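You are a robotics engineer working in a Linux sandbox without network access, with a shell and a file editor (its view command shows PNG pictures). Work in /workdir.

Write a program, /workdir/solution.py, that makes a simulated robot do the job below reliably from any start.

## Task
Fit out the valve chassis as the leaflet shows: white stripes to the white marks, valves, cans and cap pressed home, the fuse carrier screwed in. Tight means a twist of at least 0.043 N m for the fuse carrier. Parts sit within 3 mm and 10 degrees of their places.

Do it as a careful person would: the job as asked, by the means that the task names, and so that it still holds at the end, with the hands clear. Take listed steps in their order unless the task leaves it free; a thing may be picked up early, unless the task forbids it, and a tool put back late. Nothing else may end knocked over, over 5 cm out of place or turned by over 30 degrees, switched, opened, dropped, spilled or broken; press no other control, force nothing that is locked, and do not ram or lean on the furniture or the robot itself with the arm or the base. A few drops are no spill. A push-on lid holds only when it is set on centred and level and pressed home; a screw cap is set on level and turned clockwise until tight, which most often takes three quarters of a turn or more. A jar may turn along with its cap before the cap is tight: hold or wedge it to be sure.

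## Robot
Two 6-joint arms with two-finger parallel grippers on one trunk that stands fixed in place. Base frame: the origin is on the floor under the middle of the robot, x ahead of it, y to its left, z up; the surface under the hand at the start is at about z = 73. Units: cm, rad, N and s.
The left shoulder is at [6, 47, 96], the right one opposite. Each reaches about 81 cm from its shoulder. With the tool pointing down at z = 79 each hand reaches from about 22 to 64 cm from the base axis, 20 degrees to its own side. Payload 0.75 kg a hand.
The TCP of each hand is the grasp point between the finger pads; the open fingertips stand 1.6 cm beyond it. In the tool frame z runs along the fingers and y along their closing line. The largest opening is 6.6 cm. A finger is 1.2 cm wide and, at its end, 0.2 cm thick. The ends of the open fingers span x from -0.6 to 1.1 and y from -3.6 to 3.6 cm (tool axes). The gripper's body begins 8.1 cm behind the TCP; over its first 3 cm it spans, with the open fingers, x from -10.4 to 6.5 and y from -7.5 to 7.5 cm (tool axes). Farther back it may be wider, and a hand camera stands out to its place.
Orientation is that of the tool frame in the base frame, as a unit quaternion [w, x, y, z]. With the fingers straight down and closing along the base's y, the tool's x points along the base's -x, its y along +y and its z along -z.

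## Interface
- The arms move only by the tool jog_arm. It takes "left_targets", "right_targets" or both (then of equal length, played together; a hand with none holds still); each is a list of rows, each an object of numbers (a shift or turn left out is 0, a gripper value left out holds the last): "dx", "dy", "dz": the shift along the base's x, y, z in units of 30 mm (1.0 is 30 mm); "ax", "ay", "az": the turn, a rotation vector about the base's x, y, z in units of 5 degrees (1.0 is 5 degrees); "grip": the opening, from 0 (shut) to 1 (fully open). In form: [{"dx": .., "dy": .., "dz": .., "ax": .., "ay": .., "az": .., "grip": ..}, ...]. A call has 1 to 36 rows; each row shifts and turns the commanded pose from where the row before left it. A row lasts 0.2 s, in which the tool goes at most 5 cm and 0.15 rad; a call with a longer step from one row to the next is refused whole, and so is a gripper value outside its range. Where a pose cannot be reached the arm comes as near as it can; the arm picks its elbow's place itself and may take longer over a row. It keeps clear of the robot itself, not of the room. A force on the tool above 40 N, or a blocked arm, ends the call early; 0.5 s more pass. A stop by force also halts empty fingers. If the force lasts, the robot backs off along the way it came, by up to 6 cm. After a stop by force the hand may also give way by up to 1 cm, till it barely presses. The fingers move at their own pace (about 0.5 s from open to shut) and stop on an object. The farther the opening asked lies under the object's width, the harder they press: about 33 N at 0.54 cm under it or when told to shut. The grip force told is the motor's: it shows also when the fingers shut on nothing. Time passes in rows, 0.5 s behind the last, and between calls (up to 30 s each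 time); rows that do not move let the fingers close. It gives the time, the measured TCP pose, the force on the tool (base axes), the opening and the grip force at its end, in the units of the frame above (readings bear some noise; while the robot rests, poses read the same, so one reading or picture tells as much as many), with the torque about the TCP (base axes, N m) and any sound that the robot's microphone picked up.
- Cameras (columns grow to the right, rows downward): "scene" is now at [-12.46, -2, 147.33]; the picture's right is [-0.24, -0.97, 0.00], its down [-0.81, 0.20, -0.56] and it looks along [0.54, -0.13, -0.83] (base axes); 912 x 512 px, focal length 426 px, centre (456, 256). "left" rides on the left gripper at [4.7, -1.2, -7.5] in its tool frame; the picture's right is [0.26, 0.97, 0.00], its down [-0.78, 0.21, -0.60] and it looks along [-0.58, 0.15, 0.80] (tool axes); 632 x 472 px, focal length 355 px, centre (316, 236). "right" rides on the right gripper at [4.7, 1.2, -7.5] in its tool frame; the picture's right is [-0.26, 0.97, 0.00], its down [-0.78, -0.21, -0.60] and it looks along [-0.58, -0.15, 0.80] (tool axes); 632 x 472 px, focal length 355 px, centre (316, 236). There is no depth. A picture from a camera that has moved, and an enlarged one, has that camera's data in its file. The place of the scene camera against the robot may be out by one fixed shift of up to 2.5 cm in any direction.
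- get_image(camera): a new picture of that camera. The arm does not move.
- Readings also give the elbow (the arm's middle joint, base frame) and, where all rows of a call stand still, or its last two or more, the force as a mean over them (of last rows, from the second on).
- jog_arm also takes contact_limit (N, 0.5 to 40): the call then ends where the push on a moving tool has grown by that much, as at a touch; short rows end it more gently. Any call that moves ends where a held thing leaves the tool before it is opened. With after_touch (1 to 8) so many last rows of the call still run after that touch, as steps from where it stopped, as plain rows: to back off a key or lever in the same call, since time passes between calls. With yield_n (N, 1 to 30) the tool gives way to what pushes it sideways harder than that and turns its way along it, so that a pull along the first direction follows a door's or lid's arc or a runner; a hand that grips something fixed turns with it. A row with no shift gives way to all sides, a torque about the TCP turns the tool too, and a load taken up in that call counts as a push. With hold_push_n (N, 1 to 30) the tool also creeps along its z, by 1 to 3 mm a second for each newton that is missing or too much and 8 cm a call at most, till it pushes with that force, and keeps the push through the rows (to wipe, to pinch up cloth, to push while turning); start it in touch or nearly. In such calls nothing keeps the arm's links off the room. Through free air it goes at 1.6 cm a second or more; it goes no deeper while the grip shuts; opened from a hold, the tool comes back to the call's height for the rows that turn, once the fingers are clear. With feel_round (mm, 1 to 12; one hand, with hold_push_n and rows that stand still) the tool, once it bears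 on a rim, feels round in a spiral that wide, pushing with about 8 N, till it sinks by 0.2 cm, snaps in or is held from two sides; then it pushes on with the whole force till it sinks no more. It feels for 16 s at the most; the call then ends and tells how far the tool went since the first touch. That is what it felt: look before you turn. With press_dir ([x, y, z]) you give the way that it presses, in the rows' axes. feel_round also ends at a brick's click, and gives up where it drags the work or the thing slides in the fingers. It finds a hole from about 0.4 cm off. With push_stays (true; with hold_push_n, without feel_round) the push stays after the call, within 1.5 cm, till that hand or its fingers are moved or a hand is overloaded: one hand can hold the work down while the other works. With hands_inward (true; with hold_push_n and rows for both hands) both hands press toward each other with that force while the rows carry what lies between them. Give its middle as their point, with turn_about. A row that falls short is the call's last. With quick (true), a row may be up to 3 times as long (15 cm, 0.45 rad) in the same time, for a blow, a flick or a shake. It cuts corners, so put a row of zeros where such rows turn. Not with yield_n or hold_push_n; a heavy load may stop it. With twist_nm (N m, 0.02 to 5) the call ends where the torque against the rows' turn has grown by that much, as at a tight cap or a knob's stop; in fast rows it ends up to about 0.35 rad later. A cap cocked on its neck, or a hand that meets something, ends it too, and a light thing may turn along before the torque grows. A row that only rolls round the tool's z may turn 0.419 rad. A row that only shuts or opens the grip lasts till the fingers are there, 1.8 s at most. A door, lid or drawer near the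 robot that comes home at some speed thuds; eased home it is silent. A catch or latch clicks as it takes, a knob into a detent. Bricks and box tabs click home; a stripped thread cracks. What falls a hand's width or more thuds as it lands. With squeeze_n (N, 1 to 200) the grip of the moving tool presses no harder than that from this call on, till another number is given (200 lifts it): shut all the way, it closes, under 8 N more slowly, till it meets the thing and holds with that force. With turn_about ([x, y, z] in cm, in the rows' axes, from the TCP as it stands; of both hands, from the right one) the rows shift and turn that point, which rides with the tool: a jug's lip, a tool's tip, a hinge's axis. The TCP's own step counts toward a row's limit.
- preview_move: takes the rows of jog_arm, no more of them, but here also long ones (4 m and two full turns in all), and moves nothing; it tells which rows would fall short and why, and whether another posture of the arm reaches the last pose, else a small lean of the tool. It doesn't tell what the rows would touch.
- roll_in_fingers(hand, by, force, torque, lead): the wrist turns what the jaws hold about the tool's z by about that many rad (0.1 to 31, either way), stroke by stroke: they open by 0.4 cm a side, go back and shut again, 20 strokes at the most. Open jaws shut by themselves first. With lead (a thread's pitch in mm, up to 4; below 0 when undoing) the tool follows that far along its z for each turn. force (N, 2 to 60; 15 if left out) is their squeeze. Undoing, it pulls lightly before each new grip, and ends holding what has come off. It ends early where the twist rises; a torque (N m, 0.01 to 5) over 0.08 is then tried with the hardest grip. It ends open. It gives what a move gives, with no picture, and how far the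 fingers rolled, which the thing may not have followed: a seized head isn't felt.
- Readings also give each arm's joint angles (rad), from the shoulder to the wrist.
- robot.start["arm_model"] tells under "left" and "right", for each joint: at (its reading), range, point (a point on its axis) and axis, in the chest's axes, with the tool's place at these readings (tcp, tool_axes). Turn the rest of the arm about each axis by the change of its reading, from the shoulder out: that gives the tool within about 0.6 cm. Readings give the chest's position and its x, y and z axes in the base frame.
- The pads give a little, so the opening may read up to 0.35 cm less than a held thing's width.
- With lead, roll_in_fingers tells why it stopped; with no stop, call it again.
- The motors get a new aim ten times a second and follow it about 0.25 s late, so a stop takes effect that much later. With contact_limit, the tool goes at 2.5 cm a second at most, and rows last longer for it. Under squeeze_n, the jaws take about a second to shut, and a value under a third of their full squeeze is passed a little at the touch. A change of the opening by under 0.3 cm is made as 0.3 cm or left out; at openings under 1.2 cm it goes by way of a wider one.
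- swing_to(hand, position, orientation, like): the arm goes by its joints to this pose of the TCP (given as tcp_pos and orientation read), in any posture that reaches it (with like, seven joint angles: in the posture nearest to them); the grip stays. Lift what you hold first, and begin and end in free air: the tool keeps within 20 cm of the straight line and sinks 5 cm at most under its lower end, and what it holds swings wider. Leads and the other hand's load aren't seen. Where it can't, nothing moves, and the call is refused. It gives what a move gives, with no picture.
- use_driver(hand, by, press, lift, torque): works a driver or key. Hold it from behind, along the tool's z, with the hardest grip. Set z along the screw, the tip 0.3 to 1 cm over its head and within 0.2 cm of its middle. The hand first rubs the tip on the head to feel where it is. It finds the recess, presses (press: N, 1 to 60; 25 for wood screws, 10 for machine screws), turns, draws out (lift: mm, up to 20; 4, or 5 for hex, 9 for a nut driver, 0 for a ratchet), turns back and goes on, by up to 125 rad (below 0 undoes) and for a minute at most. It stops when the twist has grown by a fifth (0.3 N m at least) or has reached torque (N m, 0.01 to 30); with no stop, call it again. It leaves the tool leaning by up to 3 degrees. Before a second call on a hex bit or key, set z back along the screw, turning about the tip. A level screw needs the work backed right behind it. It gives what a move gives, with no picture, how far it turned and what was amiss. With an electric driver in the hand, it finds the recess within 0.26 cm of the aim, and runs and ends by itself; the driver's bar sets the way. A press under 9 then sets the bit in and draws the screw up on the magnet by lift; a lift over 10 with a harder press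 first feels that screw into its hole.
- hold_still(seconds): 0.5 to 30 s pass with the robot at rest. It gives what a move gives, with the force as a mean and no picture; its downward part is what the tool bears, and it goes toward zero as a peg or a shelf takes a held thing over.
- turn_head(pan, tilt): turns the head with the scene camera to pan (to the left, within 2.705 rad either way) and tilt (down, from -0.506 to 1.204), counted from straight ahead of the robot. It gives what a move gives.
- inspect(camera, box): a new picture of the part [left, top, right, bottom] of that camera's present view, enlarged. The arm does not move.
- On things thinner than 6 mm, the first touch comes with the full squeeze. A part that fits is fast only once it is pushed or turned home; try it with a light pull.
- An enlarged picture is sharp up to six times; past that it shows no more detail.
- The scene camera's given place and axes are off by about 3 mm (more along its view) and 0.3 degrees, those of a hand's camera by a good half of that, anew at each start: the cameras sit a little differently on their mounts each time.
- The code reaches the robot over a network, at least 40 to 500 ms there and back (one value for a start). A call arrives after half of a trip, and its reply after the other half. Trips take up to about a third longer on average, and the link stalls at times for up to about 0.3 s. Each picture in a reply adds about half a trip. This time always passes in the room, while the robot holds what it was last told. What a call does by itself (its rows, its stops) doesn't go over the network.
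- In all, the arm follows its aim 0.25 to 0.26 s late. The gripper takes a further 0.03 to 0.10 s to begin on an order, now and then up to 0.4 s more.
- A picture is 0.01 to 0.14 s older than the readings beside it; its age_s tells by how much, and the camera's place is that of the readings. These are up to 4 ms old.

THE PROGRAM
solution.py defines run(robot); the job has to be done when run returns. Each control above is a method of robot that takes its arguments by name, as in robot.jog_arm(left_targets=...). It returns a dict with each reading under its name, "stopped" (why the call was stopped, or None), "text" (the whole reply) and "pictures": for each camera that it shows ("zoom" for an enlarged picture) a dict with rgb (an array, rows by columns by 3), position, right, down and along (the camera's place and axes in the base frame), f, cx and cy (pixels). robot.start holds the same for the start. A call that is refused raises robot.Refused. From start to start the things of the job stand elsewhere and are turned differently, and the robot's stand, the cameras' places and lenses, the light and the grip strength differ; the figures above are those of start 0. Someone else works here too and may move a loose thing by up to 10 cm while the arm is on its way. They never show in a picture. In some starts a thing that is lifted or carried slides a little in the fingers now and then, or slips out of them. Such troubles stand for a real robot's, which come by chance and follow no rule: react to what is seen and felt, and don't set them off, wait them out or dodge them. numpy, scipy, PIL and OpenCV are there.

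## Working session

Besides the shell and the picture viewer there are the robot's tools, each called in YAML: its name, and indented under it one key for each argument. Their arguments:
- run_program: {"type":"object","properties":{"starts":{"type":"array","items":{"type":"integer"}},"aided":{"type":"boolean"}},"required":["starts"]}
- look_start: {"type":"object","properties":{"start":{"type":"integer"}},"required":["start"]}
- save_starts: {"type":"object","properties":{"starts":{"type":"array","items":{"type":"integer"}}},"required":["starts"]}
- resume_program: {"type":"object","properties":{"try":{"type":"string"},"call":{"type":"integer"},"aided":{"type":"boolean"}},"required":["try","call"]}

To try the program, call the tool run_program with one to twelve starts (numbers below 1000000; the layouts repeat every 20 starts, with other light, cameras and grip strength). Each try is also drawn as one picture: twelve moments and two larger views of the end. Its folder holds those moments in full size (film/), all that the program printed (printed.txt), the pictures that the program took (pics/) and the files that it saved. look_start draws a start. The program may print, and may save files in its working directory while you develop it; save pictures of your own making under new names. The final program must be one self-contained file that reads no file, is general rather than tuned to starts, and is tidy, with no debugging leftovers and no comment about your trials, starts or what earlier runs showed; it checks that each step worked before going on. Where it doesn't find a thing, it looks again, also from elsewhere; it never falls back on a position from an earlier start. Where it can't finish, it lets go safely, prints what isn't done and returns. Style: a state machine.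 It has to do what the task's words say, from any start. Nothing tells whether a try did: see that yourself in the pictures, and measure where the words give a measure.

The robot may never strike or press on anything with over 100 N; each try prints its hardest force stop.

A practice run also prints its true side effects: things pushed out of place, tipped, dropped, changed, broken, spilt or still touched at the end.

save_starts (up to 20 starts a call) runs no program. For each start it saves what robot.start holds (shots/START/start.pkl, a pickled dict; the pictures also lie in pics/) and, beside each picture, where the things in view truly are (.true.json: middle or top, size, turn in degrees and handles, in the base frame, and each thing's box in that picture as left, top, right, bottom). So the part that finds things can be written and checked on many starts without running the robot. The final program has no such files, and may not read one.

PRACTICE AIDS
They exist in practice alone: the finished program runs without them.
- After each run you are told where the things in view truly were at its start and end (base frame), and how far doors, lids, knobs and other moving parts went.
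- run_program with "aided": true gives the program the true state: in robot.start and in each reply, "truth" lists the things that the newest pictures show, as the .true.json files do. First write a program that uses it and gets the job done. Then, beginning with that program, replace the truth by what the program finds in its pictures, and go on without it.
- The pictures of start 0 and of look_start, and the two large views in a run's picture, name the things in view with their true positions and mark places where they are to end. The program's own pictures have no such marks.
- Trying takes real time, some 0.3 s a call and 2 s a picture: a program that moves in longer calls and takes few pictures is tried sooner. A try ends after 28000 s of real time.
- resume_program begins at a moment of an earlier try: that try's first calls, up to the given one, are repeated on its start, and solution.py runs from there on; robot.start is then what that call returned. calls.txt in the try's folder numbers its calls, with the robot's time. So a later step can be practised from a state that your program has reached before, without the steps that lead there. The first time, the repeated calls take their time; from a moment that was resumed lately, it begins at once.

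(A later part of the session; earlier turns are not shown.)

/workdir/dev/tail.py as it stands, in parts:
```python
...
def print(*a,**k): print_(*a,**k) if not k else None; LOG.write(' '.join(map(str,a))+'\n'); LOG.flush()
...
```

```bash
cd /workdir && ls runs/041_start198/pics | grep png | tr '\n' ' '; echo; ls runs/041_start199/pics | grep png | tr '\n' ' '
python3 - <<'E'
from PIL import Image, ImageDraw
import glob,os
def sheet(files,out,cols=3,w=632,h=472):
    rows=(len(files)+cols-1)//cols
    S=Image.new('RGB',(cols*w,rows*h))
    for i,f in enumerate(files):
        im=Image.open(f).convert('RGB'); im.thumbnail((w,h))
        ImageDraw.Draw(im).text((5,5),os.path.basename(f),fill=(255,255,0))
        S.paste(im,((i%cols)*w,(i//cols)*h))
    S.save(out)
a=[f for f in sorted(glob.glob('runs/041_start198/pics/*.png')) if 244<=int(os.path.basename(f)[:3])<=266]
b=[f for f in sorted(glob.glob('runs/041_start199/pics/*.png')) if 136<=int(os.path.basename(f)[:3])<=172]
print(a,b)
sheet(a[:9],'/tmp/check198.png'); sheet(b[:9],'/tmp/check199.png')
E
```

```text
000_left.png 000_right.png 000_scene.png 004_scene.png 005_zoom.png 008_right.png 011_right.png 013_right.png 016_right.png 018_right.png 021_right.png 023_right.png 029_left.png 032_left.png 034_left.png 037_left.png 039_left.png 042_left.png 044_left.png 048_zoom.png 051_right.png 065_right.png 141_right.png 153_right.png 174_left.png 176_left.png 185_left.png 212_left.png 222_left.png 248_left.png 260_zoom.png 261_zoom.png 262_zoom.png 264_left.png 273_left.png 289_left.png 291_left.png 302_left.png 324_left.png 336_left.png 361_left.png 363_left.png 372_left.png 399_right.png 408_right.png 467_right.png 478_right.png 531_right.png 542_right.png 592_right.png 594_right.png 603_right.png 630_zoom.png 631_zoom.png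 633_zoom.png 634_zoom.png 635_zoom.png 636_zoom.png 637_zoom.png 638_zoom.png 639_zoom.png 
000_left.png 000_right.png 000_scene.png 004_scene.png 005_zoom.png 008_right.png 011_right.png 013_right.png 016_right.png 018_right.png 021_right.png 023_right.png 029_left.png 032_left.png 034_left.png 037_left.png 039_left.png 042_left.png 044_left.png 048_zoom.png 051_right.png 063_right.png 139_right.png 148_right.png 150_right.png 157_right.png 165_right.png 188_left.png 191_left.png 202_left.png 224_left.png 236_left.png 263_left.png 272_left.png 290_left.png 292_left.png 301_left.png 321_left.png 329_left.png 354_left.png 357_left.png 366_left.png 393_right.png 403_right.png 460_right.png 469_right.png 507_right.png 516_right.png 564_right.png 566_right.png 577_right.png 579_right.png 599_zoom.png 600_zoom.png 601_zoom.png 602_zoom.png 603_zoom.png 604_zoom.png 605_zoom.png 606_zoom.png 607_zoom.png ['runs/041_start198/pics/248_left.png', 'runs/041_start198/pics/260_zoom.png', 'runs/041_start198/pics/261_zoom.png', 'runs/041_start198/pics/262_zoom.png', 'runs/041_start198/pics/264_left.png'] ['runs/041_start199/pics/139_right.png', 'runs/041_start199/pics/148_right.png', 'runs/041_start199/pics/150_right.png', 'runs/041_start199/pics/157_right.png', 'runs/041_start199/pics/165_right.png']
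```

View /tmp/check198.png

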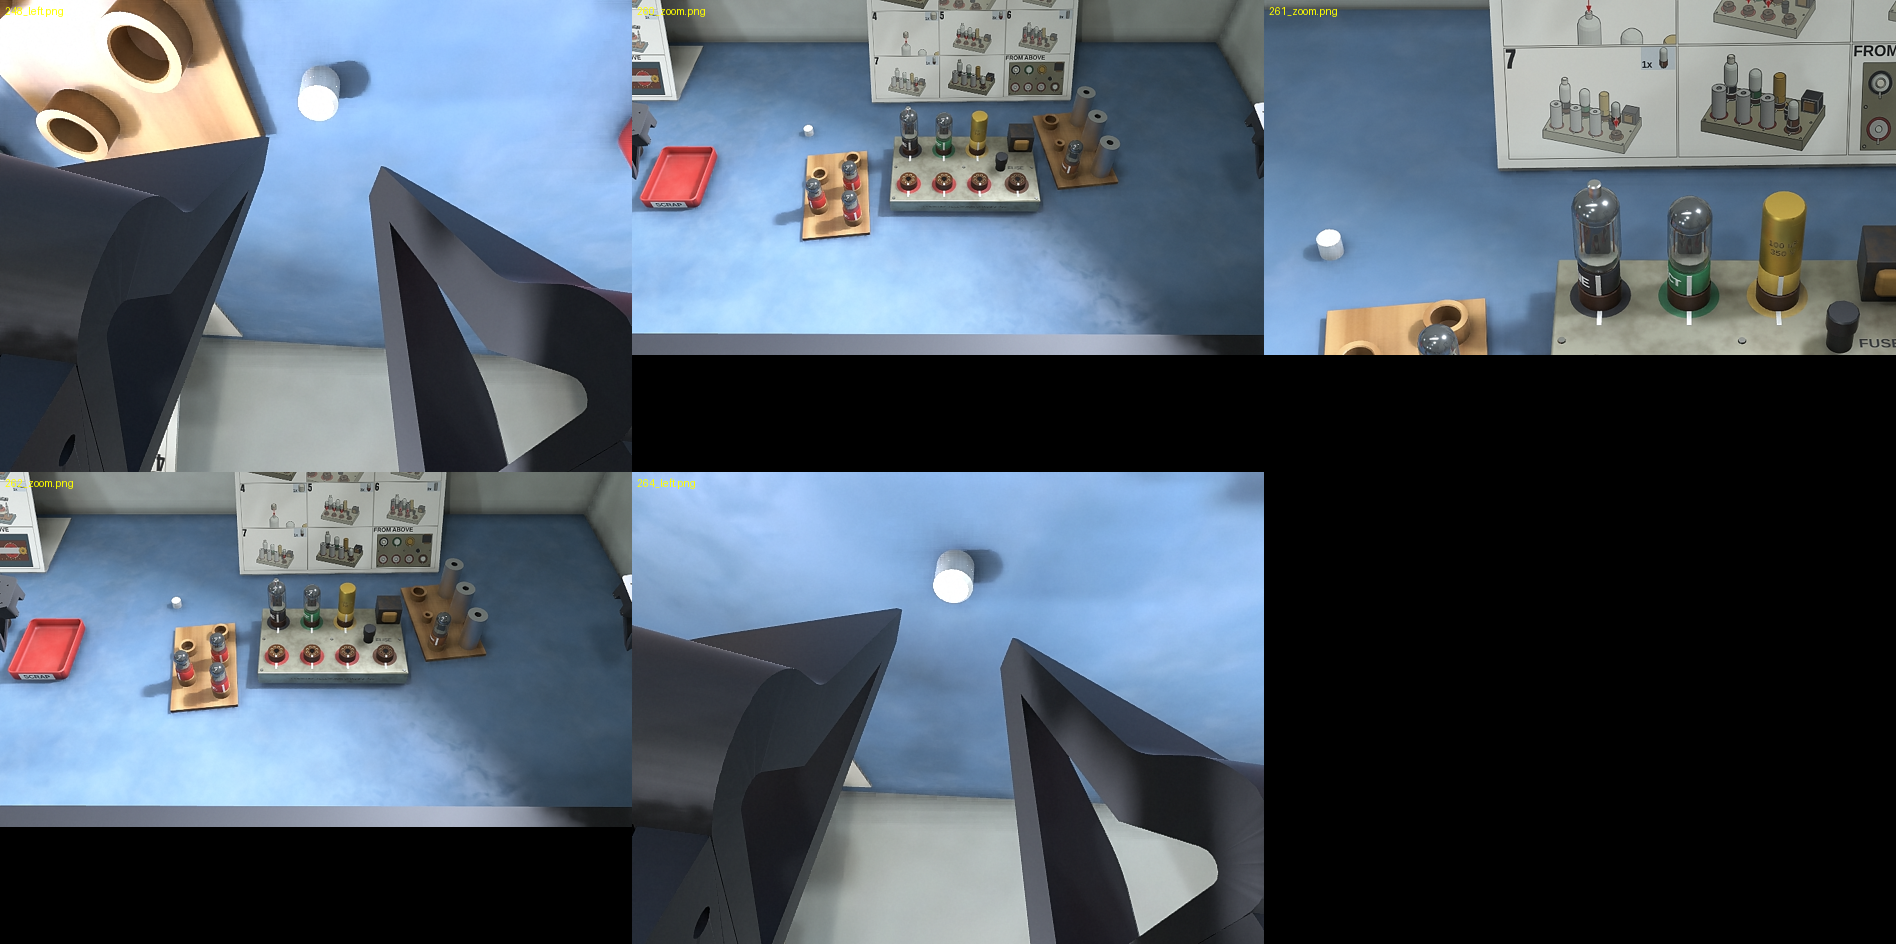

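View /tmp/check199.png

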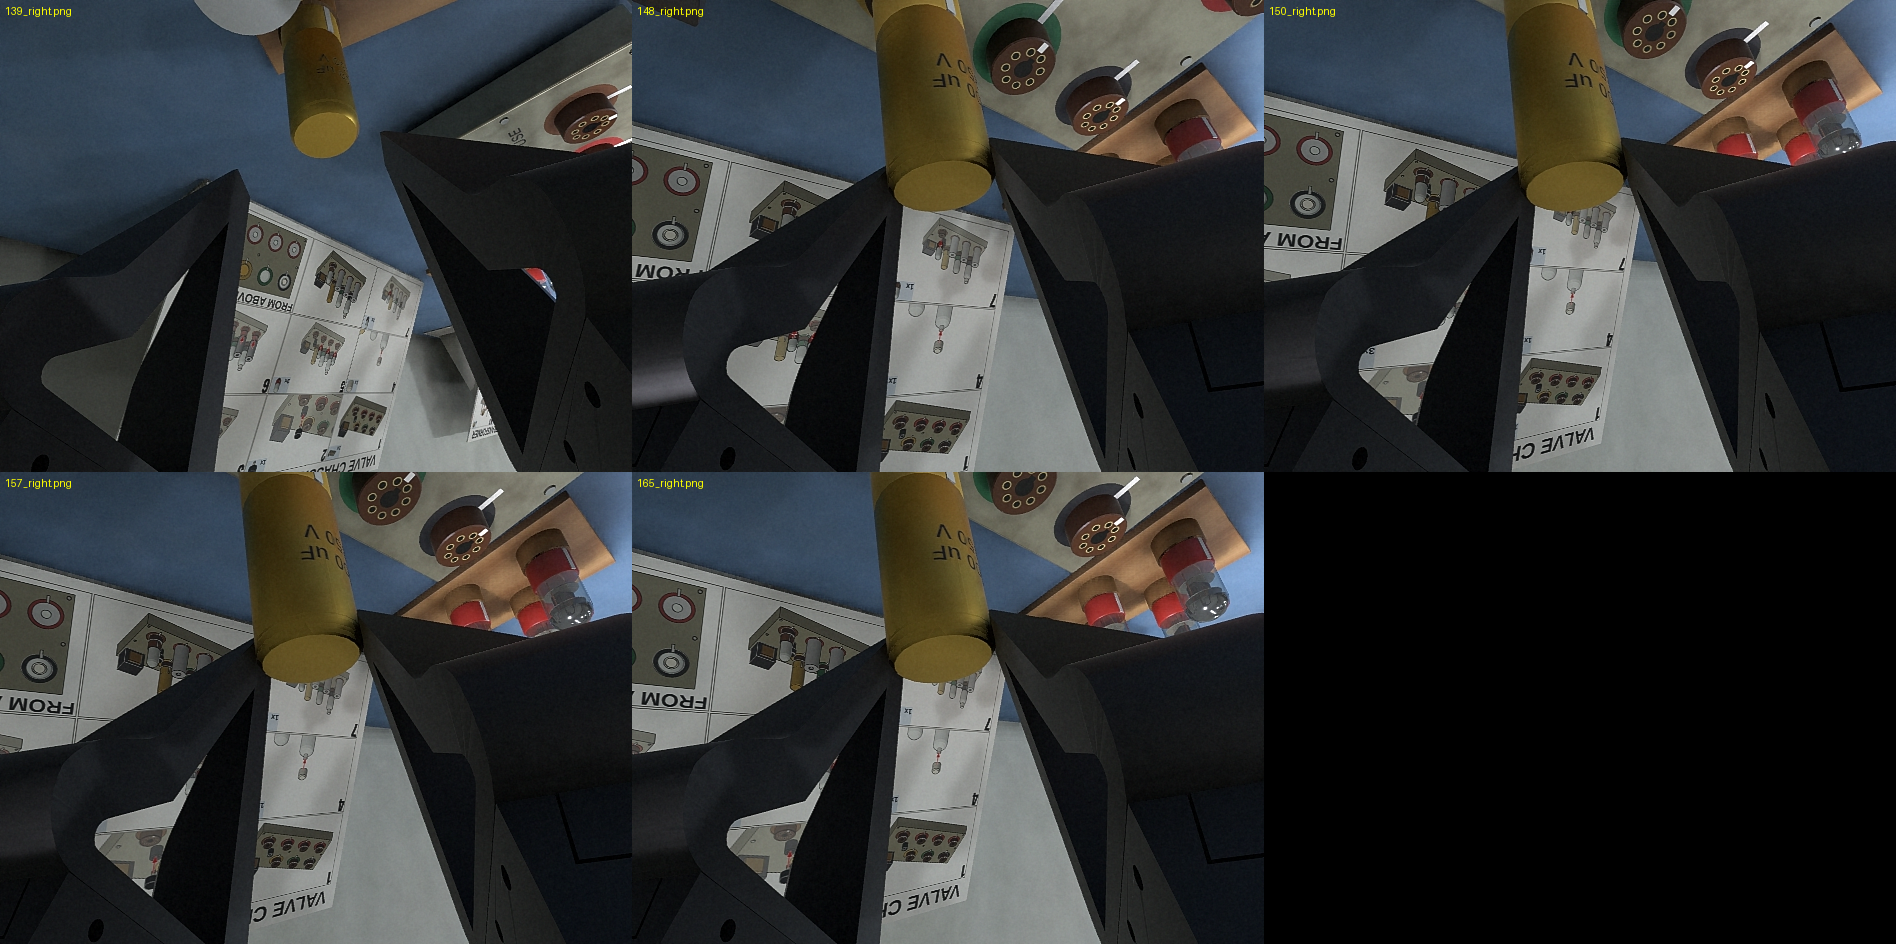

